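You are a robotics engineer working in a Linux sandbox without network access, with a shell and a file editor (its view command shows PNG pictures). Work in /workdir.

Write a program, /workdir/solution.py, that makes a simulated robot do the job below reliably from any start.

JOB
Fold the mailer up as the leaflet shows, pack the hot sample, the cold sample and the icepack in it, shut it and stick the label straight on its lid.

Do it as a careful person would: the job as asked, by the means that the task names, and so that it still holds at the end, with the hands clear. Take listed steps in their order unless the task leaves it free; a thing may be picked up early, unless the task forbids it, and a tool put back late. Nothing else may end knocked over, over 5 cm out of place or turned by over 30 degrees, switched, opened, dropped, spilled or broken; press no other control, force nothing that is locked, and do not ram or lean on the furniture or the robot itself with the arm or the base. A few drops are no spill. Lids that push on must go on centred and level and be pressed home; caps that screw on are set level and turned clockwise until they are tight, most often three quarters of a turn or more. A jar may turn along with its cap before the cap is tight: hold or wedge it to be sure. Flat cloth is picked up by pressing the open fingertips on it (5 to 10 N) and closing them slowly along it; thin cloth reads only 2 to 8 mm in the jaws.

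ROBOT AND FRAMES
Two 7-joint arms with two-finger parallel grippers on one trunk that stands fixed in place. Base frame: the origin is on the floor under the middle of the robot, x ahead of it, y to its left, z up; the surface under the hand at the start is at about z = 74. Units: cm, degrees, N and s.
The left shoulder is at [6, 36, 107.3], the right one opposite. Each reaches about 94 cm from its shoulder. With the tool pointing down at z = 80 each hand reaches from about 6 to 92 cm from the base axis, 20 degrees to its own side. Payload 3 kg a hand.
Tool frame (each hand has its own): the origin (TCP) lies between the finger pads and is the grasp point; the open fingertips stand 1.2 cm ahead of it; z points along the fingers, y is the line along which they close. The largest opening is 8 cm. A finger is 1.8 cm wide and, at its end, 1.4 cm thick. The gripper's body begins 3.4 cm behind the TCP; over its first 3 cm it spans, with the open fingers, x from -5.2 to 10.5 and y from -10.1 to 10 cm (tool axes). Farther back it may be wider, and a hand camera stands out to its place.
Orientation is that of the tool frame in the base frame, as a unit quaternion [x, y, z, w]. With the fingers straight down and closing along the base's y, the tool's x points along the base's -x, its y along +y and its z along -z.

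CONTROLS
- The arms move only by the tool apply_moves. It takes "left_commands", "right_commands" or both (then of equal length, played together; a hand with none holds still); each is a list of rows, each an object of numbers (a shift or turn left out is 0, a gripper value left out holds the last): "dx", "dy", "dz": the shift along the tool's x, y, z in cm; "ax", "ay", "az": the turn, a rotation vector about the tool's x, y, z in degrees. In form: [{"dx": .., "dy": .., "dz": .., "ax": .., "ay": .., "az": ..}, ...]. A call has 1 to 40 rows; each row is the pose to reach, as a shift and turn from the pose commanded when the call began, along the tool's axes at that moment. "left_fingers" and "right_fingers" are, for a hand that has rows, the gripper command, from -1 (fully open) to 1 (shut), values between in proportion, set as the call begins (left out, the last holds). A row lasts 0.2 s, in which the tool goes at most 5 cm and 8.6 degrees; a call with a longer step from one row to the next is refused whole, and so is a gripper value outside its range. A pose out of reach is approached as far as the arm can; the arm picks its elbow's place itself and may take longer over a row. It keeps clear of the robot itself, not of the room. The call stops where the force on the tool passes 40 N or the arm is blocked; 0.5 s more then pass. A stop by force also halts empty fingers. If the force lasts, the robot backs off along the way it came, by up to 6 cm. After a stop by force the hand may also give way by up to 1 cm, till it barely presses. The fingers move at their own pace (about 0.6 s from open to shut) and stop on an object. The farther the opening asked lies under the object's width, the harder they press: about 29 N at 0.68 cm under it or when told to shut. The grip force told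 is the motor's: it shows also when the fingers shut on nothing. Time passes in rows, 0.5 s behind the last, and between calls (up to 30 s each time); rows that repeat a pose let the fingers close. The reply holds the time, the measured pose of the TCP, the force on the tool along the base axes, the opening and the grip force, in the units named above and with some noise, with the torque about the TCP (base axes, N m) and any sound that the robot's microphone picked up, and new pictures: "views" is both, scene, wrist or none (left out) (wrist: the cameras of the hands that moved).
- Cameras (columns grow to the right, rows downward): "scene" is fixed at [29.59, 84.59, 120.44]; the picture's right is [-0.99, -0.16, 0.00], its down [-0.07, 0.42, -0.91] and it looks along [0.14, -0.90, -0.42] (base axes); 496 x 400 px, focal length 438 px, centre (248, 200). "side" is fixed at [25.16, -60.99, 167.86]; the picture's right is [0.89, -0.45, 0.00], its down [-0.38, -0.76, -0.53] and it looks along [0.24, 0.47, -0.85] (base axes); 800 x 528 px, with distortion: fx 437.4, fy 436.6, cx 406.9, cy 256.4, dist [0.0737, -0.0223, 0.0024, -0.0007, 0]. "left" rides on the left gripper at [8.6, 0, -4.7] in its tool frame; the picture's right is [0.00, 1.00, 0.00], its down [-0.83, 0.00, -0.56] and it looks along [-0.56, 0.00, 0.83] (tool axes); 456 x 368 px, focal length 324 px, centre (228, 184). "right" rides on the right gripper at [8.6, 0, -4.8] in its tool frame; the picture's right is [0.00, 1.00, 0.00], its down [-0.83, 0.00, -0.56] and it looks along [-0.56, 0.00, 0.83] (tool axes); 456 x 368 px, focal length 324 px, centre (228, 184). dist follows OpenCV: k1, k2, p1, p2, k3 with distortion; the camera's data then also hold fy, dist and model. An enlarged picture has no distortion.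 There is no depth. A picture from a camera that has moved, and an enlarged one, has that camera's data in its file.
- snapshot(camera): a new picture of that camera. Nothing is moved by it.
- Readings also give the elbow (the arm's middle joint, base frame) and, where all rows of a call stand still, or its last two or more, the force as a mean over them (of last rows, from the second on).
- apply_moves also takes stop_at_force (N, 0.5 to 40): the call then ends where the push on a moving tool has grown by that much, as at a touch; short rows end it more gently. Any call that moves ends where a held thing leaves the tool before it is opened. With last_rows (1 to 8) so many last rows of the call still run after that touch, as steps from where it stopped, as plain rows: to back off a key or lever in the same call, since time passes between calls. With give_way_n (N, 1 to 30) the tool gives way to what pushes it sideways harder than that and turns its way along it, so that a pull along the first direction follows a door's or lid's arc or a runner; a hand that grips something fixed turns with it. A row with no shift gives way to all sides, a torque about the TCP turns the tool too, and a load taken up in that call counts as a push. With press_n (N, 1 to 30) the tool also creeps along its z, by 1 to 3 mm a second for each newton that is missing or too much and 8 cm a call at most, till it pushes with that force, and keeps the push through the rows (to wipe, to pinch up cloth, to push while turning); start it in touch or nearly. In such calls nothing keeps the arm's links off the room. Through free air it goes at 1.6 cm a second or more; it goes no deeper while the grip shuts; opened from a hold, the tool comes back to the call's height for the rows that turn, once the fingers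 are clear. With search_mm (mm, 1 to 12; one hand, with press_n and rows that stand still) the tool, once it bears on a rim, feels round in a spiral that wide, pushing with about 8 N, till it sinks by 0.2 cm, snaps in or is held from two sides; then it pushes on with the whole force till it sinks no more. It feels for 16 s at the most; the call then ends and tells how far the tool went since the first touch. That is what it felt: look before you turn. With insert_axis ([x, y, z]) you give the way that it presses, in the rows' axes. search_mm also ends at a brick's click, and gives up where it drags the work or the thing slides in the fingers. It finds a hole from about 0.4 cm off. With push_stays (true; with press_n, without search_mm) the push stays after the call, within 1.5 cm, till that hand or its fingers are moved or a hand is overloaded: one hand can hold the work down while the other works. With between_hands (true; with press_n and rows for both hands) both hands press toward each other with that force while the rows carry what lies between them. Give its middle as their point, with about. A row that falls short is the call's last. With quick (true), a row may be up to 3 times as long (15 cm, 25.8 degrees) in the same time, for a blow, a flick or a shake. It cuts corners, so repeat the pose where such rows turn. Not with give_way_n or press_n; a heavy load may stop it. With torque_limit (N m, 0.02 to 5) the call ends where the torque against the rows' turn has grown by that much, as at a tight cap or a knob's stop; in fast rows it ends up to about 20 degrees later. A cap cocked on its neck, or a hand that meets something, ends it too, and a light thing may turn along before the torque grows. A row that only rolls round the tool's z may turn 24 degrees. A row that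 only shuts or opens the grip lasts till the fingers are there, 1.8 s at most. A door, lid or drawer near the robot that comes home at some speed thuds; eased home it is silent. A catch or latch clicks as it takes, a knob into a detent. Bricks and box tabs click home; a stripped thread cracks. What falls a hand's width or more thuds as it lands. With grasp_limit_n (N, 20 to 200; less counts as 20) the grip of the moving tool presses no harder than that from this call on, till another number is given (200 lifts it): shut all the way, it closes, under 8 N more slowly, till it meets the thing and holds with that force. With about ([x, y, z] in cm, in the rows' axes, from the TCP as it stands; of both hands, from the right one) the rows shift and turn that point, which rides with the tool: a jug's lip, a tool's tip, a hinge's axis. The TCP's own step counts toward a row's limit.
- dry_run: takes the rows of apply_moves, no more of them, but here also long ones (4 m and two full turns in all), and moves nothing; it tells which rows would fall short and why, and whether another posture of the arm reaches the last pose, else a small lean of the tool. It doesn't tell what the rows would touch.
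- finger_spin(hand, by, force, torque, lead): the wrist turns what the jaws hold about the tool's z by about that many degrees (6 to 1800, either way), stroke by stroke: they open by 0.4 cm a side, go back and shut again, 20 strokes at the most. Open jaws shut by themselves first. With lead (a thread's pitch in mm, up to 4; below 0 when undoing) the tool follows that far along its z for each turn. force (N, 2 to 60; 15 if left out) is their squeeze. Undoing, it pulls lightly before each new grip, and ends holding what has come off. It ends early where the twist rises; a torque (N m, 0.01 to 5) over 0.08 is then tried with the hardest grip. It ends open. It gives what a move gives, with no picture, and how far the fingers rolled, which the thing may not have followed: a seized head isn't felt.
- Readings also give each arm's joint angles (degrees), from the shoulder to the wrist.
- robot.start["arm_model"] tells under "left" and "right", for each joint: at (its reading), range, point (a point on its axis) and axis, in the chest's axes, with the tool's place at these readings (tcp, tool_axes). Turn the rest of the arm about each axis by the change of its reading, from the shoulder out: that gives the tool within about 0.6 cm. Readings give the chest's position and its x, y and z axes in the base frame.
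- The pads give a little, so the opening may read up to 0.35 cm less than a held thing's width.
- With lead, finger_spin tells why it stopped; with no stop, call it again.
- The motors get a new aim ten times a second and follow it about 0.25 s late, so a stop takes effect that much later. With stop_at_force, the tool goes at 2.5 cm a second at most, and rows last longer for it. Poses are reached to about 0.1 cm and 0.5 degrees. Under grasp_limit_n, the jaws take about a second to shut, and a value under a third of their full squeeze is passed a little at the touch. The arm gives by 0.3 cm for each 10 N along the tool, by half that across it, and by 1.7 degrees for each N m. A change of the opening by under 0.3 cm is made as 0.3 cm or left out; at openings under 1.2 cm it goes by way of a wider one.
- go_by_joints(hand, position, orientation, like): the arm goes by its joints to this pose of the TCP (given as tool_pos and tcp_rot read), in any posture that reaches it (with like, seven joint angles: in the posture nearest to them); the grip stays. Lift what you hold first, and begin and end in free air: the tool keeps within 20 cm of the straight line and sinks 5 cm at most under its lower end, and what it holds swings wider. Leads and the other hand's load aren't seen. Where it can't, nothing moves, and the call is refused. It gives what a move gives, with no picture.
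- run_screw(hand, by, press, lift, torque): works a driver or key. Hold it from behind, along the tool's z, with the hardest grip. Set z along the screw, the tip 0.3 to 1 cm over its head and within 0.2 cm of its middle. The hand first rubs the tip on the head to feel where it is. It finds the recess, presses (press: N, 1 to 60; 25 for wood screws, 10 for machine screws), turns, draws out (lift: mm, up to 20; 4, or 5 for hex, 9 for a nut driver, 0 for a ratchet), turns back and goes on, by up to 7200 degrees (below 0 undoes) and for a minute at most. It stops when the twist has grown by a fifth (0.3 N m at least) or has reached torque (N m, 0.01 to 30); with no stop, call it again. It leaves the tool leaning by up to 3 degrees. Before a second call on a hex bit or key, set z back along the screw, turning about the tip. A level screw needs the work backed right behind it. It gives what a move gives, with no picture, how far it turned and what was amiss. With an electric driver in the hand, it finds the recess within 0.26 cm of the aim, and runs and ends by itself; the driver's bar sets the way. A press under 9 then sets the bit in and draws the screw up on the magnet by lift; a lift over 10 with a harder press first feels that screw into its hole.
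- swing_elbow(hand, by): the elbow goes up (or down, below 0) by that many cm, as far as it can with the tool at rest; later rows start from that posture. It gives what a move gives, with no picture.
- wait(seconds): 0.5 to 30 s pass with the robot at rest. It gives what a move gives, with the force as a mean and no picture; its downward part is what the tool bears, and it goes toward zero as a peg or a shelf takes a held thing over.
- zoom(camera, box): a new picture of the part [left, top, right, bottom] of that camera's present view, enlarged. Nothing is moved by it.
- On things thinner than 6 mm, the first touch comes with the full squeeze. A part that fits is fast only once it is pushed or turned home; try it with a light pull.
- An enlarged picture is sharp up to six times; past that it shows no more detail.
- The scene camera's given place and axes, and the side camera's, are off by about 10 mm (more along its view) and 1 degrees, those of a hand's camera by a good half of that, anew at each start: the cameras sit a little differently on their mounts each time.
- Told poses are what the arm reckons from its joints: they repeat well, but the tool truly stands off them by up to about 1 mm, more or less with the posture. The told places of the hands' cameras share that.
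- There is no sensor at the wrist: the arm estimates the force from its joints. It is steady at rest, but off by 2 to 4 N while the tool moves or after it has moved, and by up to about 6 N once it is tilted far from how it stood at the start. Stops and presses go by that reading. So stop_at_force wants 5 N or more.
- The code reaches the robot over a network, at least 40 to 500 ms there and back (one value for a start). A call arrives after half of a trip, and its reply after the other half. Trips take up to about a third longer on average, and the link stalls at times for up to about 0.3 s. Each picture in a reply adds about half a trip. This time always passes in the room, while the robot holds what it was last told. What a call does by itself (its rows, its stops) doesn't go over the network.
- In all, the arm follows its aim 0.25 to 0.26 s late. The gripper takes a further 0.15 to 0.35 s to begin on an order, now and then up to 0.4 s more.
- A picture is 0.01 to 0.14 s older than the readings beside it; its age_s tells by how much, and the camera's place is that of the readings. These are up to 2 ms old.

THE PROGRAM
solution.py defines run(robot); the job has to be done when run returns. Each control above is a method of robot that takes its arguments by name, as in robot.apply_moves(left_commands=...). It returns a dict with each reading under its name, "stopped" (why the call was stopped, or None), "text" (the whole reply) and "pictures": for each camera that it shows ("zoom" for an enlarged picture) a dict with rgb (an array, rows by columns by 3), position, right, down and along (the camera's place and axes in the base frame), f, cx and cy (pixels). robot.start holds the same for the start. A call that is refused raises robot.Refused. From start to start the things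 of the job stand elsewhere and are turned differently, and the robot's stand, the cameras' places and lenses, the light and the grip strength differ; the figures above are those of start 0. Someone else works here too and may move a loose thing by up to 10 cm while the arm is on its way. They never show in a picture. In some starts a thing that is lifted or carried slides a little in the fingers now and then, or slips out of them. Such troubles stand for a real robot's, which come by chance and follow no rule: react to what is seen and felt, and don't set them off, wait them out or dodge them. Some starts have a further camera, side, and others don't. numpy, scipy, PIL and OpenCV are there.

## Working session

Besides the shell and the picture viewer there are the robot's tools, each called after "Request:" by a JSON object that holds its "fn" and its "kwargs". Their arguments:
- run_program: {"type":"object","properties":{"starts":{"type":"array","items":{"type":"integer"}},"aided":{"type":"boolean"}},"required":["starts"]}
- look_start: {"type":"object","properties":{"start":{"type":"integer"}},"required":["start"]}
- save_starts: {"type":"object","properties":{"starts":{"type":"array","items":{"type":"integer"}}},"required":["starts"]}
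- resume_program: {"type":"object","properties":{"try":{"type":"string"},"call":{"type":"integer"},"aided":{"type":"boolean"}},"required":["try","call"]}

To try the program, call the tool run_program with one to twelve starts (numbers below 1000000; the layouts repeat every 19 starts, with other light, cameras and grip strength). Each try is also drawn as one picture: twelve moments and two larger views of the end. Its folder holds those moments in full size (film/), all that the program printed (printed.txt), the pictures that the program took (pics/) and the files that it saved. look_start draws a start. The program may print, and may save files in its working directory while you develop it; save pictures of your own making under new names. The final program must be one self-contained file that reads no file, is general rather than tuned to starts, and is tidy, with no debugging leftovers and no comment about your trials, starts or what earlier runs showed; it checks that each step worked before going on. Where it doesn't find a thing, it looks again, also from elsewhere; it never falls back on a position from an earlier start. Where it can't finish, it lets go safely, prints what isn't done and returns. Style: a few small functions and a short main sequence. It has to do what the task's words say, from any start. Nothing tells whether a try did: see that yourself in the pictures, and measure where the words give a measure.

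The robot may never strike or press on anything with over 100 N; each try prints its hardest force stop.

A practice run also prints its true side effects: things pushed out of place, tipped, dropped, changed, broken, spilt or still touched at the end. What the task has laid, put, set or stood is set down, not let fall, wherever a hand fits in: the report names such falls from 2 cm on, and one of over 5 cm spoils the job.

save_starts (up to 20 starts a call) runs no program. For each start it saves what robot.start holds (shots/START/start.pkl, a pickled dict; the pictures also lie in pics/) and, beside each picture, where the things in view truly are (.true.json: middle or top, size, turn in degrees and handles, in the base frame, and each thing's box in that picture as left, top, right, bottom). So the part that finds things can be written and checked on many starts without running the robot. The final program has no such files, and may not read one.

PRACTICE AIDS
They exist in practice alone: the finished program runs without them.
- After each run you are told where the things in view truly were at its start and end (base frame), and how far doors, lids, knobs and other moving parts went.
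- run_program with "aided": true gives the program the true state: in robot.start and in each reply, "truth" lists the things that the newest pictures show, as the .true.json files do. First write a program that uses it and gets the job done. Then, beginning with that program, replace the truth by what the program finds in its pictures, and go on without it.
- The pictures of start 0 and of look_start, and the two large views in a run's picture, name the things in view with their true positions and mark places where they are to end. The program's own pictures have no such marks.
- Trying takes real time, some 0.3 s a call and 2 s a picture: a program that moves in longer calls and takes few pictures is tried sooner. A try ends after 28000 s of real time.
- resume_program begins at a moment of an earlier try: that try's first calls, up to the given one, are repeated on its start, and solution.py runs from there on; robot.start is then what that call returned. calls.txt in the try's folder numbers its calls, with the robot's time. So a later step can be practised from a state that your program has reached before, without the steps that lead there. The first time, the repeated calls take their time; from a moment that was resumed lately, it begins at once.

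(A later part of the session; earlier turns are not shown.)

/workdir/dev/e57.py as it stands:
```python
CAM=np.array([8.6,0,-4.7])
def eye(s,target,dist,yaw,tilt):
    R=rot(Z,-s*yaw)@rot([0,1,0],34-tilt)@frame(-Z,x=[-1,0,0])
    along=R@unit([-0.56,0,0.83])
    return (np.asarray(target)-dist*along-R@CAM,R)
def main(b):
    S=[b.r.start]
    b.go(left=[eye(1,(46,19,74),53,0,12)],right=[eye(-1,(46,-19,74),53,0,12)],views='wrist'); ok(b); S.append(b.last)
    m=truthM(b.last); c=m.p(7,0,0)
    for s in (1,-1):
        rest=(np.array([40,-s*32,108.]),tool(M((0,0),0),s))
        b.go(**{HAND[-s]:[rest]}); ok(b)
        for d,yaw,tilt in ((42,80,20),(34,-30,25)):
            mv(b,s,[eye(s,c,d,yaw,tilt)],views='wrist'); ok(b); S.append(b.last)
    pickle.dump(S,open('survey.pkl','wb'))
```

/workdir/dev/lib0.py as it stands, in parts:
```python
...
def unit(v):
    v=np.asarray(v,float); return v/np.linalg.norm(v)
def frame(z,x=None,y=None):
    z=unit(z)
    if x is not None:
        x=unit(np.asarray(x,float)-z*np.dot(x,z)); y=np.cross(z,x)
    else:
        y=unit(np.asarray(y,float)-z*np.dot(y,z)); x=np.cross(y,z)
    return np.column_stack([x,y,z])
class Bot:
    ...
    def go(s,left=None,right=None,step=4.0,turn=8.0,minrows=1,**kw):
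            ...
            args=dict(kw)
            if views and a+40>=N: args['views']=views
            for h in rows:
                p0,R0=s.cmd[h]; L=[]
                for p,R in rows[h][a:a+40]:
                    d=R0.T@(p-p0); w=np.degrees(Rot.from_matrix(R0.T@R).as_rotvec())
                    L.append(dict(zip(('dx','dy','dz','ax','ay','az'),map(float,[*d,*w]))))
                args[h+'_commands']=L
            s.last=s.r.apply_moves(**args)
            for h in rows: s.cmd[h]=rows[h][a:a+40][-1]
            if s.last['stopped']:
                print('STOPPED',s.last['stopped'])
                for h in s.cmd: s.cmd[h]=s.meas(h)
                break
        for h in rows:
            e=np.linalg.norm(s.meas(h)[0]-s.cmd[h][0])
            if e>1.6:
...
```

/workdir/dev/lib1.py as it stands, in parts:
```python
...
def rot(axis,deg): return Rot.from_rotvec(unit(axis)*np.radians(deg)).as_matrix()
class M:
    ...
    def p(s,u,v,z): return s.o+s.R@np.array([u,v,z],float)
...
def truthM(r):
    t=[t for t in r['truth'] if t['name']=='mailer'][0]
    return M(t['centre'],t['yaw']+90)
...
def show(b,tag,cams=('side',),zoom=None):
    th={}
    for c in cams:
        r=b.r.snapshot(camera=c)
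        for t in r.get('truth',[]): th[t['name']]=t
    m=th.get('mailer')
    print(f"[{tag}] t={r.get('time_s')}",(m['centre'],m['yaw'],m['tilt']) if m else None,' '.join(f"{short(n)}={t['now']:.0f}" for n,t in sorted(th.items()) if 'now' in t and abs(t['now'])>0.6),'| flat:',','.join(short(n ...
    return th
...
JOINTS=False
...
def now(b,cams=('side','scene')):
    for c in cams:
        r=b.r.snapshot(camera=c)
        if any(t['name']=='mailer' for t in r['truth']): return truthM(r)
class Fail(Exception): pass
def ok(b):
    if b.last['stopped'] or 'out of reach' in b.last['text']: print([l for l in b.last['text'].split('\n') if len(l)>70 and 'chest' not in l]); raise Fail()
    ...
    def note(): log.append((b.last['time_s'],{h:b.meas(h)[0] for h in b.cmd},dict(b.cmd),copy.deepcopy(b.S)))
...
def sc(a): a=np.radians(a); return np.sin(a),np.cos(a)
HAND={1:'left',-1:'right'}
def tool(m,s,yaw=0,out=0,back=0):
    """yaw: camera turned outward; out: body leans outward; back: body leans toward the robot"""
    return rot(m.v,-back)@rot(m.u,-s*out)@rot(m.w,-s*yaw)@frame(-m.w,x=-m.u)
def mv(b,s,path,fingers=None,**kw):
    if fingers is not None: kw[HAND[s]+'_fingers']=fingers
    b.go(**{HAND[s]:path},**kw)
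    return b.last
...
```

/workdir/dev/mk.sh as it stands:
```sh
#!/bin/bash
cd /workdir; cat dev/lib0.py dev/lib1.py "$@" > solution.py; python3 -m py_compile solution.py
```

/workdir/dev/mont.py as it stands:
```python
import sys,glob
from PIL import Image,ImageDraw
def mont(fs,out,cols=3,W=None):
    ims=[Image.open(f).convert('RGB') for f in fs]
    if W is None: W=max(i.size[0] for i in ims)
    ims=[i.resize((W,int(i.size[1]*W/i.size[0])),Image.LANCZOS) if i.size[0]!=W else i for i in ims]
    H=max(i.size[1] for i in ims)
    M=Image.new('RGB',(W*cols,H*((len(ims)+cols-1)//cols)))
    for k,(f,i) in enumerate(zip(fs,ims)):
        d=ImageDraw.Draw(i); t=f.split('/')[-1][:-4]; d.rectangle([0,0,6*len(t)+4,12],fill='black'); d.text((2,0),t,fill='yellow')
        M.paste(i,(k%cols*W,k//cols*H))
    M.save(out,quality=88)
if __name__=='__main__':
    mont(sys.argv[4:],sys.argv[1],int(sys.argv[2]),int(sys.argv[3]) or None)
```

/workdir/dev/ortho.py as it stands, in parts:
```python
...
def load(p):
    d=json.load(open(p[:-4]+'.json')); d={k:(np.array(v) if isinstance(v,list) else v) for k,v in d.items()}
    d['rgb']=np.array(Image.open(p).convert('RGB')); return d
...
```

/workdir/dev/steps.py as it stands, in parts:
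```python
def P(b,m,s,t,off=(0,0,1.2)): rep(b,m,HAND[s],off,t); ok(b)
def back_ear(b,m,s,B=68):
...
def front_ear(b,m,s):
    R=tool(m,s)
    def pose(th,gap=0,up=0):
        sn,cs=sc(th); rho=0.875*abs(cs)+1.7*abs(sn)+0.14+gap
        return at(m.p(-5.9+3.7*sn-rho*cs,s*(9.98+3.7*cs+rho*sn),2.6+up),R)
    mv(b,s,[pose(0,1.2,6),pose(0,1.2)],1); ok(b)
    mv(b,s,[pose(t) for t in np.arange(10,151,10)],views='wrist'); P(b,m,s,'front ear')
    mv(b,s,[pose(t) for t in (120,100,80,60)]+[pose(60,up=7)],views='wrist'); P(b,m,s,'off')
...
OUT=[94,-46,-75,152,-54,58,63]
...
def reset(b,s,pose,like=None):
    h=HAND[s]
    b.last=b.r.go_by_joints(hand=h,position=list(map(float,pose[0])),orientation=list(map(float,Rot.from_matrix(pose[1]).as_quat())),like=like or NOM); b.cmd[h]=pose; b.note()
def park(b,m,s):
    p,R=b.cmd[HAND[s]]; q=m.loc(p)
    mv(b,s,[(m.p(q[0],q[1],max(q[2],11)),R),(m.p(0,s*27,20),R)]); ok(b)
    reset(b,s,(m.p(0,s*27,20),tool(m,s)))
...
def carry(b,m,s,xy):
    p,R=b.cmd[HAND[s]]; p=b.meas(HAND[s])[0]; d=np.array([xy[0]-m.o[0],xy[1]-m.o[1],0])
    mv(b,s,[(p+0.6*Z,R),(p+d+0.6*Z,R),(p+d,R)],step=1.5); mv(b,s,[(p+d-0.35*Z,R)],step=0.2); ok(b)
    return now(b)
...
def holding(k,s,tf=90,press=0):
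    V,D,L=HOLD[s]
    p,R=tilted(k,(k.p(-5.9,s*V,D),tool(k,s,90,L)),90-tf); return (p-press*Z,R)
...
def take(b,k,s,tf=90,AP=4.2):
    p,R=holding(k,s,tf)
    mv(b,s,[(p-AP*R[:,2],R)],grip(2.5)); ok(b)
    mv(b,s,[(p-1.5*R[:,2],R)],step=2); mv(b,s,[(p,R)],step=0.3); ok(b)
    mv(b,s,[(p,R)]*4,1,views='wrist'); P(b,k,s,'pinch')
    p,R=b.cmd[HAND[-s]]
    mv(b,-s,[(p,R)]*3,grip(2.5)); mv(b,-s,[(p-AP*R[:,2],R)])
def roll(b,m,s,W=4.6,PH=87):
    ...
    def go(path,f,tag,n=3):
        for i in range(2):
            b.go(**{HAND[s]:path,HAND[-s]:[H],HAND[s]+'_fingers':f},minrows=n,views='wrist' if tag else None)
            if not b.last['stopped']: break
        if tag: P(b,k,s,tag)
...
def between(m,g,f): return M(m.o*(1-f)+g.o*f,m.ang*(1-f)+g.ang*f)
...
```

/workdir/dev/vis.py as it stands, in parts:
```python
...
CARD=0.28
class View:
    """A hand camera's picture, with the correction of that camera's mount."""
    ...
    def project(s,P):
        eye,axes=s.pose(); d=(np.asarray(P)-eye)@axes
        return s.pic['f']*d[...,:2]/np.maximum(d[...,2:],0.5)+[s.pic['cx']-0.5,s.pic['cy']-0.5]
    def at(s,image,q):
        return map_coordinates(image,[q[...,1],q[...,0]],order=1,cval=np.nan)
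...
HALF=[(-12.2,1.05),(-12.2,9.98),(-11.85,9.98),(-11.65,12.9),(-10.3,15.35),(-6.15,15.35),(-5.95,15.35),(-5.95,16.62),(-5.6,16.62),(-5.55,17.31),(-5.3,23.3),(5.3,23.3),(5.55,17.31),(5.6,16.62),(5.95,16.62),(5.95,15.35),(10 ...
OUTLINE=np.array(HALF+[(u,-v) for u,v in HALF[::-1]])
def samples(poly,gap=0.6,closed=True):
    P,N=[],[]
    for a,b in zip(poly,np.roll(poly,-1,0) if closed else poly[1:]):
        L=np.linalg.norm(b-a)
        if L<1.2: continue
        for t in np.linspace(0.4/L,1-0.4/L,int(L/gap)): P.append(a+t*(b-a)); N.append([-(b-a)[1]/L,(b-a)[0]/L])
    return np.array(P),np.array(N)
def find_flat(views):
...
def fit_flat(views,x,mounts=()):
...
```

View /tmp/blank.png

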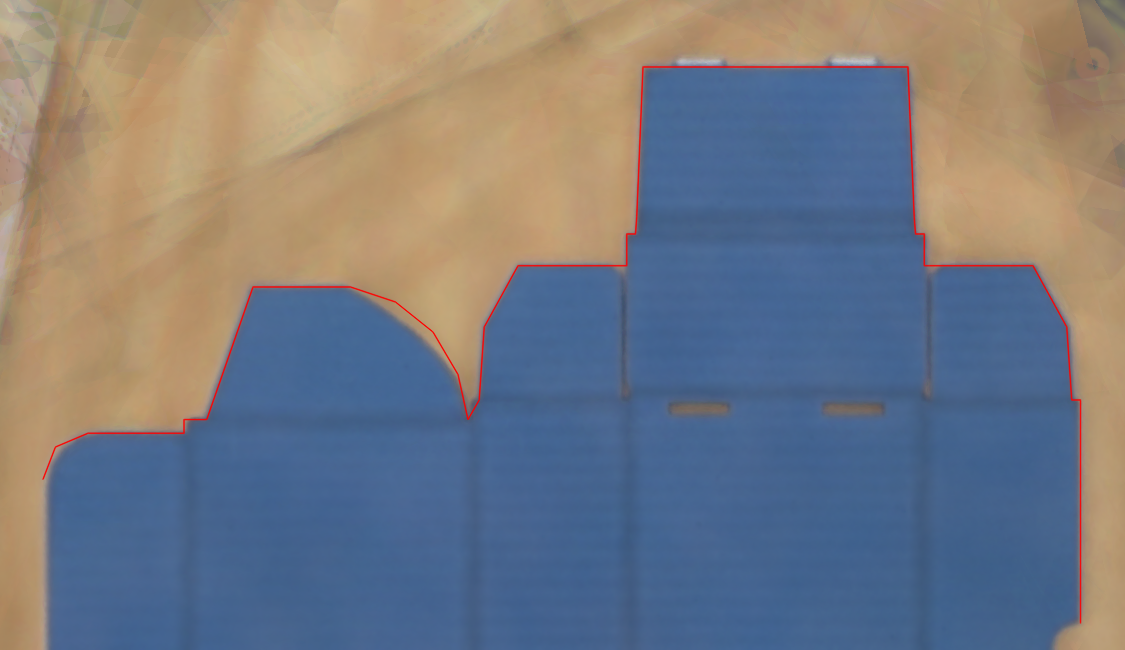

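```bash
cd /workdir; python3 - <<'E'
import re
s=open('dev/vis.py').read()
s=re.sub(r'HALF=.*','HALF=[(-12.2,1.05),(-12.2,9.98),(-11.85,9.98),(-11.65,12.9),(-10.3,15.35),(-5.95,15.35),(-5.95,16.62),(-5.6,16.62),(-5.3,23.3),(5.3,23.3),(5.6,16.62),(5.95,16.62),(5.95,15.35),(10.3,15.35),(11.65,12.9),(11.85,9.98),(12.3,9.2),(12.85,10.95),(13.85,12.45),(15.3,13.7),(17,14.5),(20.9,14.5),(22.75,9.2),(23.66,9.2),(23.66,8.65),(27.3,8.65),(28.6,8.1),(29.1,6.8)]',s)
open('dev/vis.py','w').write(s)
E
cat > /tmp/t.py <<'E'
exec(open('dev/lib0.py').read()); exec(open('dev/lib1.py').read()); exec(open('dev/vis.py').read())
D=[]
for st in (1,7,14,16):
    S=pickle.load(open(f'runs/073_start{st}/survey.pkl','rb'))
    mo={h:np.zeros(6) for h in('left','right')}
    V=[View(r['pictures'][h],mo[h]) for r in S[1:] for h in r['pictures']]
    best=find_flat(V[:2]); x,f,seen,P=fit_flat(V,best[1:],list(mo.values())); D.append((V,mo,x,seen,truthM(S[1])))
# bundle: vertices free
H0=np.array(HALF); uv,nuv=samples(OUTLINE)
idx=[];tt=[]
for i,(a,b) in enumerate(zip(OUTLINE,np.roll(OUTLINE,-1,0))):
    L=np.linalg.norm(b-a)
    if L<1.2: continue
    for t in np.linspace(0.4/L,1-0.4/L,int(L/0.6)): idx.append(i); tt.append(t)
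idx=np.array(idx); tt=np.array(tt)[:,None]
def res(p):
    H=H0+p[:H0.size].reshape(-1,2); O=np.vstack([H,H[::-1]*[1,-1]]); uv=O[idx]*(1-tt)+O[(idx+1)%len(O)]*tt; out=[p[:H0.size]*3]
    for k,(V,mo,x,seen,_) in enumerate(D):
        x=p[H0.size+15*k:][:15]; mo['left'][:]=x[3:9]; mo['right'][:]=x[9:]; m=M(x[:2],x[2]); P=m.o+np.c_[uv,np.full(len(uv),CARD)]@m.R.T
        out+=[((v.project(P[g])-q[g])*n[g]).sum(1) for v,(g,q,n) in zip(V,seen)]+[x[3:]]
    return np.concatenate(out)
r=least_squares(res,np.concatenate([np.zeros(H0.size)]+[d[2] for d in D]),loss='soft_l1',f_scale=0.3)
print((H0+r.x[:H0.size].reshape(-1,2)).round(2).tolist(),np.median(abs(r.fun)))
for k,d in enumerate(D): print(r.x[H0.size+15*k:][:15],d[4].o,d[4].ang)
E
python3 /tmp/t.py 2>&1 | grep -v Warn
```

```text
[[-12.28, 1.05], [-12.27, 9.98], [-12.09, 9.98], [-11.88, 12.98], [-10.46, 15.52], [-6.13, 15.41], [-6.12, 16.62], [-5.73, 16.62], [-5.41, 23.47], [5.24, 23.49], [5.56, 16.62], [5.95, 16.62], [5.96, 15.43], [10.31, 15.51], [11.71, 12.98], [11.91, 9.99], [12.26, 9.21], [12.89, 10.98], [14.04, 12.36], [15.5, 13.54], [17.23, 14.6], [21.04, 14.59], [22.94, 9.23], [23.66, 9.2], [23.66, 8.75], [27.55, 8.74], [28.68, 8.1], [29.26, 6.96]] 0.18903628535960565
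[ 55.33   0.73 -54.2    0.18   0.4   -0.52   0.2    0.09  -0.45  -0.38   0.08  -1.12  -0.53   0.03   0.11] [55.2  0.8 74. ] -54.0
[51.46 -0.42 67.34  0.2  -0.91 -0.08 -0.2  -0.2  -0.17 -0.27  0.3  -0.   -0.13  0.06  0.17] [51.4 -0.5 74. ] 67.0
[ 40.02  -7.48 -14.23  -0.52   0.49   0.4   -0.04   0.44  -0.74   0.26  -0.61   1.55  -0.08   0.06   0.02] [40.  -7.4 74. ] -14.0
[38.52 -7.38  1.61  0.28 -0.01  0.11 -0.1   0.1  -0.64 -0.07 -0.01  0.47 -0.1  -0.02 -0.59] [38.5 -7.3 74. ] 2.0
```

```bash
cd /workdir; python3 - <<'E'
import re
s=open('dev/vis.py').read()
s=re.sub(r'HALF=.*','HALF=[(-12.2,1.05),(-12.2,9.98),(-12,9.98),(-11.8,13),(-10.38,15.5),(-6.03,15.42),(-6.03,16.62),(-5.65,16.62),(-5.33,23.48),(5.33,23.48),(5.65,16.62),(6.03,16.62),(6.03,15.42),(10.38,15.5),(11.8,13),(12,9.98),(12.35,9.2),(12.97,10.98),(14.12,12.36),(15.58,13.54),(17.3,14.6),(21.12,14.6),(23.02,9.2),(23.75,9.2),(23.75,8.75),(27.63,8.75),(28.76,8.1),(29.35,6.96)]',s)
s+='''
CAM=np.array([8.6,0,-4.7])
def eye(s,target,dist,yaw,tilt):
    R=rot(Z,-s*yaw)@rot([0,1,0],34-tilt)@frame(-Z,x=[-1,0,0])
    along=R@unit([-0.56,0,0.83])
    return (np.asarray(target)-dist*along-R@CAM,R)
def view(b,s): return View(b.last['pictures'][HAND[s]],b.S['mount'][s])
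def survey(b):
    b.S['mount']={1:np.zeros(6),-1:np.zeros(6)}
    b.go(left=[eye(1,(50,19,74),53,0,12)],right=[eye(-1,(50,-19,74),53,0,12)],views='wrist'); ok(b)
    V=[view(b,1),view(b,-1)]; x=find_flat(V)[1:]; c=M(x[:2],x[2]).p(6,0,0)
    b.go(left=[eye(1,c+[0,5,0],44,85,32)],right=[eye(-1,c-[0,5,0],44,85,32)],views='wrist'); ok(b)
    V+=[view(b,1),view(b,-1)]
    x,f,seen,_=fit_flat(V,x,list(b.S['mount'].values()))
    print('survey',x,np.median(abs(f)),len(f))
    return M(x[:2],x[2]),V
'''
open('dev/vis.py','w').write(s)
s=open('dev/steps.py').read()
s+='''
def shove(b,m,g):
    peg=lambda k,s,z:at(k.p(13.1,s*14.0,z),tool(k,s))
    both=lambda ks,z,**kw:(b.go(left=[peg(k,1,z) for k in ks],right=[peg(k,-1,z) for k in ks],**kw),ok(b))
    both([m],12,left_fingers=1,right_fingers=1); both([m],0.8); both([m],0.1,step=0.2)
    g0=M(g.p(-0.43,0,0),g.ang); g1=M(g.p(2,0,0),g.ang)
    both([between(m,g1,f) for f in np.linspace(0,1,9)[1:]]+[g0],0.1,step=1,turn=3,views='wrist'); P(b,g,1,'shoved')
    both([g],0.1); both([g],12)
def crease_back(b,m,V=7,D=3.65):
    T=lambda l:tool(m,1,90,0,l); sy=np.sign(T(0)[:,1]@-m.u)
    pad=lambda u,z,l:at(m.p(u,V,z),T(l),(0,4*sy,-0.4))
    RH=tool(m,-1,90,23); hold=lambda z:at(m.p(26.5,-7,z),RH,(0.875,0,1.2))
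    b.go(right=[hold(5),hold(0.9)],left=[(m.p(-8,V,12),T(0)),pad(-13.3,3,17)],right_fingers=1,left_fingers=-1); ok(b)
    mv(b,-1,[hold(-0.2)]*2,step=0.2); ok(b)
    mv(b,1,[pad(-12.7,0,17)],step=1); ok(b)
    mv(b,1,[pad(-12.1,0,17),pad(-11.9,0.6,22),pad(-11.7,1.6,31),pad(-11.4,3.4,44)],step=0.3,turn=3); ok(b)
    mv(b,1,[b.cmd['left']]*5,1,views='wrist'); P(b,m,1,'closed',(0,0,0))
    def sw(be):
        tf=np.interp(be,[0,30,60,100,140],[36,30,20,8,0]); tilt=np.interp(be,[0,15,100,130],[0,3,3,0]); du=np.interp(be,[120,150],[0,-2.5])
        s0,c0=sc(tilt); s1,c1=sc(be+tilt); s2,c2=sc(be+tilt+tf)
        return (m.p(12.2-6.3*c0-11.8*c1-D*c2+du,V,0.14+6.3*s0+11.8*s1+D*s2),T(90-be-tilt-tf))
    mv(b,1,[sw(t) for t in np.arange(15,111,5)]); ok(b)
    mv(b,-1,[hold(2),at(m.p(26.5,-27,12),RH)]); ok(b)
    mv(b,1,[sw(t) for t in (115,120,125,128,131,134,136,138,140,141,142,143,144,144)],views='wrist'); P(b,m,1,'swung',(0,0,0))
    def down(a):
        s1,c1=sc(a); tf=np.interp(a,[0,30,80],[90,50,14]); s2,c2=sc(a+tf)
        return (m.p(5.9-11.8*c1-D*c2,V,0.24+11.8*s1+D*s2),T(90-a-tf))
    mv(b,1,[sw(t) for t in np.arange(139,79,-5)]+[down(t) for t in np.arange(80,-1,-5)],views='wrist'); P(b,m,1,'down',(0,0,0))
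'''
open('dev/steps.py','w').write(s)
E
cat > dev/e58.py <<'E'
HIDE=set(); JOINTS=True
def main(b):
    m,V=survey(b); g=M((23+9.2,-2),0)
    shove(b,m,g)
    b.go(left=[eye(1,g.p(0,4,0),30,70,25)],views='wrist'); x=fit_flat([view(b,1)],[*g.o[:2],0])[0]; m=M(x[:2],x[2]); print(x)
    crease_back(b,m)
    park(b,m,-1); m=carry(b,m,1,(38,0)); print(m.o,m.ang)
    reset(b,-1,(m.p(0,-27,20),tool(m,-1)),OUT)
    back_ear(b,m,-1,B=65); front_ear(b,m,-1); park(b,m,-1)
    m=carry(b,m,1,(42,0)); print(m.o,m.ang); take(b,m,-1); park(b,m,1)
    mv(b,-1,[holding(m,-1,90,0.35)],step=0.2); m=now(b); print(m.o,m.ang)
    reset(b,1,(m.p(0,27,20),tool(m,1)),OUT)
    back_ear(b,m,1,B=65); front_ear(b,m,1); park(b,m,1)
    b.S['m']=(m.o[:2],m.ang); b.note(); show(b,'ears',('side','scene'))
E
dev/mk.sh dev/vis.py dev/steps.py dev/e58.py
```

```text
(no output)
```

Request:
{"fn": "run_program", "kwargs": {"starts": [16], "aided": true}}

```text
start 16: the program ran to its end; ended at 67 s after 25 calls; force stops 0; side effects: sample box front is still touched; picture: runs/074_start16/film.png
truly, at the start (base frame, cm): mailer middle [38.5, -7.3, 74.1], turned -88.0 degrees; hot sample middle [56.5, 29.9, 75.2], turned 12.0 degrees; mailer inside top [38.9, -7.3, 74.3], turned -88.0 degrees; cold sample middle [54.6, 37.1, 75.2], turned 15.0 degrees; icepack middle [52.7, 44.4, 75.2], turned 18.0 degrees; label middle [46.2, -41.2, 81.5], turned -115.0 degrees; sample box leaflet middle [80.9, -15.8, 87.3], turned -105.0 degrees; sample tray middle [54.6, 37.1, 74.4], turned 15.0 degrees; mailer tuck flap middle [65.0, -6.6, 74.1], turned to -0.0 degrees (shut 90.0, open 0.0); mailer right lid wing middle [56.8, -18.4, 74.1], turned to 0.0 degrees (shut 90.0, open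 0.0); mailer lid middle [56.4, -6.8, 74.1], turned to -0.0 degrees (shut 90.0, open 0.0); mailer right back ear middle [47.8, -19.7, 74.1], turned to 0.0 degrees (shut 90.0, open 0.0); mailer left inner wall middle [38.0, 13.1, 74.1], turned to 0.0 degrees (shut 90.0, open 0.0); mailer back wall middle [47.6, -7.1, 74.1], turned to -0.0 degrees (shut 90.0, open 0.0); mailer left wall top middle [38.1, 9.7, 74.1], turned to 0.0 degrees (shut 90.0, open 0.0); mailer left back ear middle [47.1, 5.5, 74.1], turned to 0.0 degrees (shut 90.0, open 0.0)
truly, at the end (base frame, cm): mailer middle [38.1, 0.2, 74.2], turned -90.0 degrees; hot sample middle [56.5, 29.9, 75.2], turned 12.0 degrees; mailer inside top [38.5, 0.2, 74.3], turned -90.0 degrees; cold sample middle [54.6, 37.1, 75.2], turned 15.0 degrees; icepack middle [52.7, 44.4, 75.2], turned 18.0 degrees; label middle [46.2, -41.2, 81.5], turned -115.0 degrees; mailer left front ear middle [32.2, 12.8, 77.2], turned to 0.0 degrees (shut 90.0, open 0.0); mailer front wall middle [32.2, 0.2, 77.3], turned to 89.1 degrees (shut 90.0, open 0.0); mailer left outer wall middle [38.1, 13.7, 74.2], turned to 0.4 degrees (shut 90.0, open 0.0); mailer left wall top middle [38.2, 17.2, 74.2], turned to 0.0 degrees (shut 90.0, open 0.0); mailer left back ear middle [45.5, 12.8, 76.8], turned to 0.1 degrees (shut 90.0, open 0.0); mailer back wall middle [45.5, 0.2, 76.9], turned to 61.2 degrees (shut 90.0, open 0.0); mailer right lid wing middle [49.8, -11.4, 84.8], turned to 0.4 degrees (shut 90.0, open 0.0); mailer left inner wall middle [38.2, 20.6, 74.2], turned to 0.0 degrees (shut 90.0, open 0.0); mailer right inner wall middle [38.0, -20.2, 74.2], turned to -0.0 degrees (shut 90.0, open 0.0); mailer right back ear middle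 [45.4, -12.5, 76.8], turned to 0.4 degrees (shut 90.0, open 0.0)
truly, parts that move: mailer tuck flap turns from 90 (shut) to 0 (open) degrees: -0 at the start, -0 to 2.7 on the way, 0 at the end; mailer right lid wing turns from 90 (shut) to 0 (open) degrees: 0 at the start, 0 to 0.4 on the way, 0.4 at the end; mailer lid turns from 90 (shut) to 0 (open) degrees: -0 at the start, -0 to 4.4 on the way, 0 at the end; mailer right back ear turns from 90 (shut) to 0 (open) degrees: 0 at the start, 0 to 0.4 on the way, 0.4 at the end; mailer left inner wall turns from 90 (shut) to 0 (open) degrees: 0 at the start, 0 to 0 on the way, 0 at the end; mailer back wall turns from 90 (shut) to 0 (open) degrees: -0 at the start, -0 to 138.3 on the way, 61.2 at the end; mailer left wall top turns from 90 (shut) to 0 (open) degrees: 0 at the start, 0 to 0 on the way, 0 at the end; mailer left back ear turns from 90 (shut) to 0 (open) degrees: 0 at the start, -0.5 to 0.1 on the way, 0.1 at the end
survey [38.46 -7.35  1.83  0.23 -0.08  0.09 -0.08  0.18 -0.77 -0.18  0.04  0.43 -0.11  0.11 -0.83] 0.11752728389421144 975
shoved tip [12.64 13.95  0.12] F [0.  0.3 1.7] Fo [0.5 0.4 0.2] 0.0 (array([ 0.1, -0.8,  0.1]), -91.0, 0)   [24, 26, 5, 142, -12, 12, 41]
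[32.38 -2.74 -0.04]
closed tip [-7.98  6.89  5.95] F [ 6.2 -1.3  2.3] Fo [-3.3  0.3 11.5] 0.28 (array([0.3, 0. , 2.2]), -90.0, 12) B=6.9 F=30.8 lid=4.4  [64, 12, 7, 156, -97, 44, 73]
swung tip [16.82  6.98  9.9 ] F [ 4.   1.  15.2] Fo [-1.9  0.7 -1.4] 0.28 (array([9.3, 0.2, 4.2]), -90.0, 140) B=138.3 F=5.9 Low=-3.3 lid=2.0  [34, 47, -8, 86, 27, 99, -74]
down tip [-5.92  6.96  4.02] F [0.2 0.9 2.9] Fo [-1.4  0.5 -0.2] 0.28 (array([0. , 0.1, 0.3]), -90.0, 1) B=59.7 F=87.6  [48, 15, 6, 158, -13, 7, -24]
[38.1  0.2 74. ] 0.0
STOPPED stopped in row 8 (right hand): the arm was blocked; the commanded pose is now the measured one
['stopped in row 8 (right hand): the arm was blocked; the commanded pose is now the measured one']
ABORT
```

View /workdir/runs/074_start16/film.png

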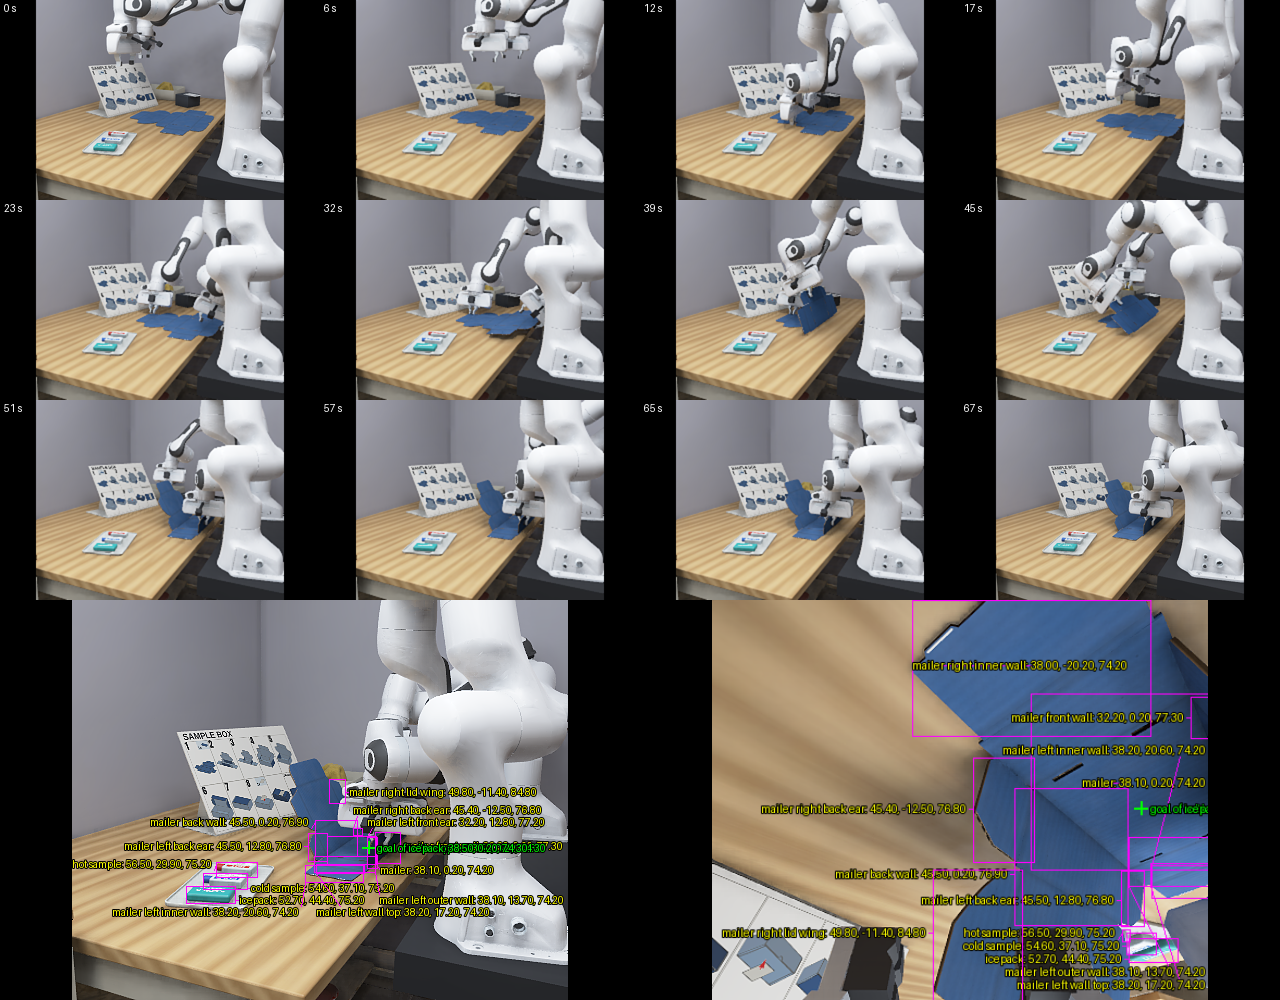

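```bash
cd /workdir; cat runs/074_start16/calls.txt | tr '\n' ';' | sed 's/apply_moves/m/g'; cat dev/kin.py dev/emu.py dev/arms.py
```

```text
1 2.2 s m;2 5.5 s m;3 8.8 s m;4 10.0 s m;5 11.5 s m;6 14.4 s m;7 15.5 s m;8 16.7 s m;9 19.2 s m;10 23.3 s m;11 25.4 s m;12 26.8 s m;13 31.7 s m;14 34.4 s m;15 39.1 s m;16 41.2 s m;17 44.7 s m;18 51.2 s m;19 53.8 s m;20 57.3 s go_by_joints;21 59.4 s m;22 60.5 s m;23 60.6 s snapshot;24 64.9 s go_by_joints;25 67.2 s m;import numpy as np,pickle
from scipy.spatial.transform import Rotation as Rot
S=pickle.load(open('/workdir/shots/0/start.pkl','rb'))
AM=S['arm_model']; CH=np.array([0,0,107.3])
def rodr(a,t):
    K=np.array([[0,-a[2],a[1]],[a[2],0,-a[0]],[-a[1],a[0],0]]); return np.eye(3)+np.sin(t)*K+(1-np.cos(t))*K@K
class Arm:
    def __init__(s,h):
        m=AM[h]; s.h=h; s.q0=np.array(m['at']); s.lim=np.array(m['range']); s.pt=np.array(m['point'])+CH
        s.ax=np.array(m['axis']); s.ax/=np.linalg.norm(s.ax,axis=1)[:,None]; s.tcp=np.array(m['tcp'])+CH; s.R0=np.array(m['tool_axes']).T
    def fk(s,q):
        R=np.eye(3); t=np.zeros(3); P=[];A=[]
        for i in range(7):
            P.append(R@s.pt[i]+t); A.append(R@s.ax[i])
            r=rodr(s.ax[i],np.radians(q[i]-s.q0[i])); t=t+R@(s.pt[i]-r@s.pt[i]); R=R@r
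        return R@s.tcp+t,R@s.R0,np.array(P),np.array(A)
    def ik(s,p,R,q=None,it=60,pref=None):
        q=(s.q0 if q is None else np.array(q,float)).copy(); mid=s.lim.mean(1); half=(s.lim[:,1]-s.lim[:,0])/2
        for k in range(it):
            pp,RR,P,A=s.fk(q)
            e=np.r_[(p-pp)/30,Rot.from_matrix(R@RR.T).as_rotvec()]
            J=np.vstack([np.cross(A,pp-P).T/30,A.T])
            Ji=J.T@np.linalg.inv(J@J.T+1e-4*np.eye(6))
            x=(q-mid)/half; g=-0.5*x**7
            if pref is not None: g=g+0.05*np.radians(pref-q)
            d=Ji@e+(np.eye(7)-Ji@J)@g*(1 if k<it-8 else 0)
            d*=min(1,0.3/(np.abs(d).max()+1e-9))
            q=np.clip(q+np.degrees(d),s.lim[:,0],s.lim[:,1])
        pp,RR,P,A=s.fk(q)
        return q,np.linalg.norm(p-pp)+np.degrees(Rot.from_matrix(R@RR.T).magnitude())*0.3,min((q-s.lim[:,0]).min(),(s.lim[:,1]-q).min())
ARM={h:Arm(h) for h in('left','right')}
if __name__=='__main__':
    np.set_printoptions(precision=1,suppress=True,linewidth=200)
    print(ARM['right'].fk([31.0, -0.3, 12.4, 137.3, 24.0, 70.9, 29.5])[:3])
    print(ARM['left'].fk([-78.1, -96.3, 78.9, 125.5, 82.8, 110.3, 118.7])[0])
    exec(open('/workdir/dev/lib0.py').read()); exec(open('/workdir/dev/lib1.py').read())
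    np.set_printoptions(precision=0,suppress=True,linewidth=200)
    a=ARM['right']
    for x in (35,45,55):
      for nm,ax in (('toward robot',[0,-1,0]),('away',[0,1,0]),('to own side',[1,0,0]),('to other side',[-1,0,0])):
        out=[]
        q=None
        for lean in (0,20,40,60,80):
            R=rot(ax,lean)@frame(-Z,x=[-1,0,0]); q,e,mg=a.ik(np.array([x,0,80.]),R,q); out.append(f'{lean}:{e:.1f}/{mg:.0f}')
        print(x,nm,out,q)
import sys; sys.path.insert(0,'/workdir/dev')
from kin import *
exec(open('/workdir/dev/lib0.py').read()); exec(open('/workdir/dev/lib1.py').read())
np.set_printoptions(precision=0,suppress=True,linewidth=200)
def follow(a,q,p,R,W=np.ones(7),sc_=100):
    q=np.array(q,float); p0,R0,_,_=a.fk(q); rv=Rot.from_matrix(R@R0.T).as_rotvec()
    n=int(max(np.linalg.norm(p-p0)/1,np.degrees(np.linalg.norm(rv))/2,1))+1
    for i in range(1,n+1):
        pt=p0+(p-p0)*i/n; Rt=Rot.from_rotvec(rv*i/n).as_matrix()@R0
        for k in range(3):
            pp,RR,P,A=a.fk(q); e=np.r_[(pt-pp)/sc_,Rot.from_matrix(Rt@RR.T).as_rotvec()]
            J=np.vstack([np.cross(A,pp-P).T/sc_,A.T])*W
            q=q+np.degrees(W*(J.T@np.linalg.solve(J@J.T+1e-6*np.eye(6),e)))
    return q
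if __name__=='__main__':
    a=ARM['left']
    obs=[[-1.9,-20.5,45.3,158.1,23.2,39.2,25.9],[14,9,9,161,103,36,-74],[20,-2,15,161,99,32,-55],[22,5,16,156,107,29,-61],[28,17,19,144,118,23,-66],[49,18,7,144,77,9,-17]]
    for q0,q1 in zip(obs,obs[1:]):
        p,R,P,A=a.fk(q1); print(q1,follow(a,q0,p,R),'elbow',P[3],'wrist',P[5],'tcp',p,'z',R[:,2]*100)
from emu import *
def pts(h,q):
    a=ARM[h]; p,R,P,A=a.fk(q)
    return dict(sh=P[1],el=P[3],wr=P[5],j7=P[6],fl=p-R[:,2]*10.3,tcp=p)
def segd(a,b,c,d):
    t=np.linspace(0,1,15)[:,None]; A=a+(b-a)*t; C=c+(d-c)*t
    return np.linalg.norm(A[:,None]-C[None],axis=2).min()
SEG=[('el','wr'),('wr','j7'),('j7','fl'),('fl','tcp')]
def dist(ql,qr,full=False):
    L=pts('left',ql);R=pts('right',qr)
    D=np.array([[segd(L[a],L[b],R[c],R[d]) for c,d in SEG] for a,b in SEG])
    return D if full else D[:3,:3].min()
def swivel(h,q):
    P=ARM[h].fk(q)[2]; d=unit(P[5]-P[1]); e=P[3]-P[1]; e-=d*(e@d); up=unit(Z-d*d[2]); side=np.cross(up,d)*(1 if h=='left' else -1)
    return np.degrees(np.arctan2(e@side,e@up))
def posture(h,p,R,sw):
    a=ARM[h]; q,_,_=a.ik(p,R,[25,-15,0,150,0,40,25])
    for k in range(400):
        an=swivel(h,q)
        if abs(an-sw)<0.6: break
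        pp,RR,P,A=a.fk(q); J=np.vstack([np.cross(A,pp-P).T/100,A.T]); n=np.linalg.svd(J)[2][-1]
        q=follow(a,q+n*np.sign((swivel(h,q+n)-an)*(sw-an)),p,R)
    return q
if __name__=='__main__':
    np.set_printoptions(precision=1)
    ql=[79.1, 36.4, -34.4, 125.6, 42.0, 30.0, 15.4]; qr=[30.6, 16.5, 1.7, 157.3, -7.1, 6.0, -53.5]
    print(pts('left',ql),pts('right',qr),sep='\n'); print(dist(ql,qr,True)); print(swivel('left',ql),swivel('right',qr))
    m=M((42,2),3); ql=posture('left',m.p(-5.9,7,4.5),tool(m,1,90),0); qr=posture('right',m.p(0,-27,20),tool(m,-1),0)
    qr=follow(ARM['right'],qr,*at(m.p(0,-20,3),tool(m,-1))); qr=follow(ARM['right'],qr,*at(m.p(0,0,3),tool(m,-1)))
    print(ql,qr,swivel('right',qr)); print(dist(ql,qr,True))
```

```bash
cd /workdir; cat > dev/e59.py <<'E'
HIDE=set(); JOINTS=True
def main(b):
    print(b.last['text']); 
    for c in('side','scene','left'): b.r.snapshot(camera=c)
E
dev/mk.sh dev/vis.py dev/steps.py dev/e59.py; ls runs/074_start16/film; python3 - <<'E'
import pickle,numpy as np
L=pickle.load(open('/workdir/runs/074_start16/state.pkl','rb'))
for t,me,cmd,S in L[-3:]: print(t,me,cmd['right'])
E
```

```text
00_0s.png
01_6s.png
02_12s.png
03_17s.png
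04_23s.png
05_32s.png
06_39s.png
07_45s.png
08_51s.png
09_57s.png
10_65s.png
11_67s.png
60.5 {'left': array([32.13,  6.96, 77.74]), 'right': array([ 32.36, -29.74,  94.02])} (array([ 32.36294396, -29.73622297,  94.        ]), array([[-9.99999812e-01,  6.13348536e-04,  0.00000000e+00],
       [ 6.13348536e-04,  9.99999812e-01,  0.00000000e+00],
       [ 0.00000000e+00,  0.00000000e+00, -1.00000000e+00]]))
64.9 {'left': array([32.13,  6.96, 77.74]), 'right': array([ 38.12, -26.78,  94.01])} (array([ 38.1, -26.8,  94. ]), array([[-1.,  0.,  0.],
       [ 0.,  1.,  0.],
       [ 0.,  0., -1.]]))
67.2 {'left': array([32.13,  7.  , 77.79]), 'right': array([ 41.88, -23.32,  90.13])} (array([ 41.88, -23.32,  90.13]), array([[-0.6631062 , -0.74088431,  0.10667987],
       [-0.69803074,  0.66352026,  0.269247  ],
       [-0.27026513,  0.10407353, -0.95714443]]))
```

Request:
{"fn": "resume_program", "kwargs": {"try": "074_start16", "call": 25, "aided": true}}

```text
start 16: the program ran to its end; ended at 68 s after 3 calls; force stops 0; side effects: sample box front is still touched; picture: runs/075_start16/film.png
truly, at the start (base frame, cm): mailer middle [38.5, -7.3, 74.1], turned -88.0 degrees; hot sample middle [56.5, 29.9, 75.2], turned 12.0 degrees; mailer inside top [38.9, -7.3, 74.3], turned -88.0 degrees; cold sample middle [54.6, 37.1, 75.2], turned 15.0 degrees; icepack middle [52.7, 44.4, 75.2], turned 18.0 degrees; label middle [46.2, -41.2, 81.5], turned -115.0 degrees; sample box leaflet middle [80.9, -15.8, 87.3], turned -105.0 degrees; sample tray middle [54.6, 37.1, 74.4], turned 15.0 degrees; mailer tuck flap middle [65.0, -6.6, 74.1], turned to -0.0 degrees (shut 90.0, open 0.0); mailer right lid wing middle [56.8, -18.4, 74.1], turned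 to 0.0 degrees (shut 90.0, open 0.0); mailer lid middle [56.4, -6.8, 74.1], turned to -0.0 degrees (shut 90.0, open 0.0); mailer right back ear middle [47.8, -19.7, 74.1], turned to 0.0 degrees (shut 90.0, open 0.0); mailer left inner wall middle [38.0, 13.1, 74.1], turned to 0.0 degrees (shut 90.0, open 0.0); mailer back wall middle [47.6, -7.1, 74.1], turned to -0.0 degrees (shut 90.0, open 0.0); mailer left wall top middle [38.1, 9.7, 74.1], turned to 0.0 degrees (shut 90.0, open 0.0); mailer left back ear middle [47.1, 5.5, 74.1], turned to 0.0 degrees (shut 90.0, open 0.0)
truly, at the end (base frame, cm): mailer middle [38.1, 0.2, 74.2], turned -90.0 degrees; hot sample middle [56.5, 29.9, 75.2], turned 12.0 degrees; mailer inside top [38.5, 0.2, 74.3], turned -90.0 degrees; cold sample middle [54.6, 37.1, 75.2], turned 15.0 degrees; icepack middle [52.7, 44.4, 75.2], turned 18.0 degrees; label middle [46.2, -41.2, 81.5], turned -115.0 degrees; mailer left front ear middle [32.2, 12.8, 77.2], turned to 0.0 degrees (shut 90.0, open 0.0); mailer front wall middle [32.2, 0.2, 77.3], turned to 89.1 degrees (shut 90.0, open 0.0); mailer left outer wall middle [38.1, 13.7, 74.2], turned to 0.4 degrees (shut 90.0, open 0.0); mailer left wall top middle [38.2, 17.2, 74.2], turned to 0.0 degrees (shut 90.0, open 0.0); mailer left back ear middle [45.5, 12.8, 76.8], turned to 0.1 degrees (shut 90.0, open 0.0); mailer back wall middle [45.5, 0.2, 76.9], turned to 61.2 degrees (shut 90.0, open 0.0); mailer left inner wall middle [38.2, 20.6, 74.2], turned to 0.0 degrees (shut 90.0, open 0.0); mailer right lid wing middle [49.8, -11.4, 84.8], turned to 0.4 degrees (shut 90.0, open 0.0); mailer right inner wall middle [38.0, -20.2, 74.2], turned to -0.0 degrees (shut 90.0, open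 0.0); mailer right back ear middle [45.4, -12.5, 76.8], turned to 0.4 degrees (shut 90.0, open 0.0)
truly, parts that move: mailer tuck flap turns from 90 (shut) to 0 (open) degrees: -0 at the start, -0 to 2.7 on the way, 0 at the end; mailer right lid wing turns from 90 (shut) to 0 (open) degrees: 0 at the start, 0 to 0.4 on the way, 0.4 at the end; mailer lid turns from 90 (shut) to 0 (open) degrees: -0 at the start, -0 to 4.4 on the way, 0 at the end; mailer right back ear turns from 90 (shut) to 0 (open) degrees: 0 at the start, 0 to 0.4 on the way, 0.4 at the end; mailer left inner wall turns from 90 (shut) to 0 (open) degrees: 0 at the start, 0 to 0 on the way, 0 at the end; mailer back wall turns from 90 (shut) to 0 (open) degrees: -0 at the start, -0 to 138.3 on the way, 61.2 at the end; mailer left wall top turns from 90 (shut) to 0 (open) degrees: 0 at the start, 0 to 0 on the way, 0 at the end; mailer left back ear turns from 90 (shut) to 0 (open) degrees: 0 at the start, -0.5 to 0.1 on the way, 0.1 at the end
resumed /workdir/runs/074_start16/state.pkl
time_s: 67.2
left_tool_pos: [32.13, 7.0, 77.8]
left_tcp_rot: [0.709, 0.705, 0.0, 0.001]
left_wrist_force: [-0.8, -0.1, 2.1]
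left_wrist_torque: [0.15, -0.18, -0.02]
left_opening: 0.28
left_gripper_force: 32.0
left_joint angles: [38.7, 16.4, 6.4, 155.6, -12.7, 8.3, -33.0]
left_elbow: [18.47, 24.8, 135.29]
right_tool_pos: [41.88, -23.32, 90.12]
right_tcp_rot: [-0.397, 0.906, 0.103, 0.104]
right_wrist_force: [-1.6, -0.7, -2.0]
right_wrist_torque: [0.05, -0.12, 0.01]
right_opening: 3.0
right_gripper_force: 0.1
right_joint angles: [86.7, -68.5, -88.9, 158.8, -79.3, 53.6, 15.9]
right_elbow: [12.5, -65.8, 119.0]
right joints allow a turn about the tool's z of: [170.0, -220.0]
the right forearm leant on something, up to 18 N
chest position: [-0.01, 0.02, 107.31]
chest axes: [[1.0, 0.0, 0.0001], [0.0, 1.0, -0.0002], [-0.0001, 0.0002, 1.0]]
stops so far: 1
stopped in row 8 (right hand): the arm was blocked; the commanded pose is now the measured one
```

```bash
cd /workdir; python3 dev/mont.py /tmp/m.jpg 2 700 $(ls runs/075*/pics/*.png | tail -3)
```

```text
(no output)
```

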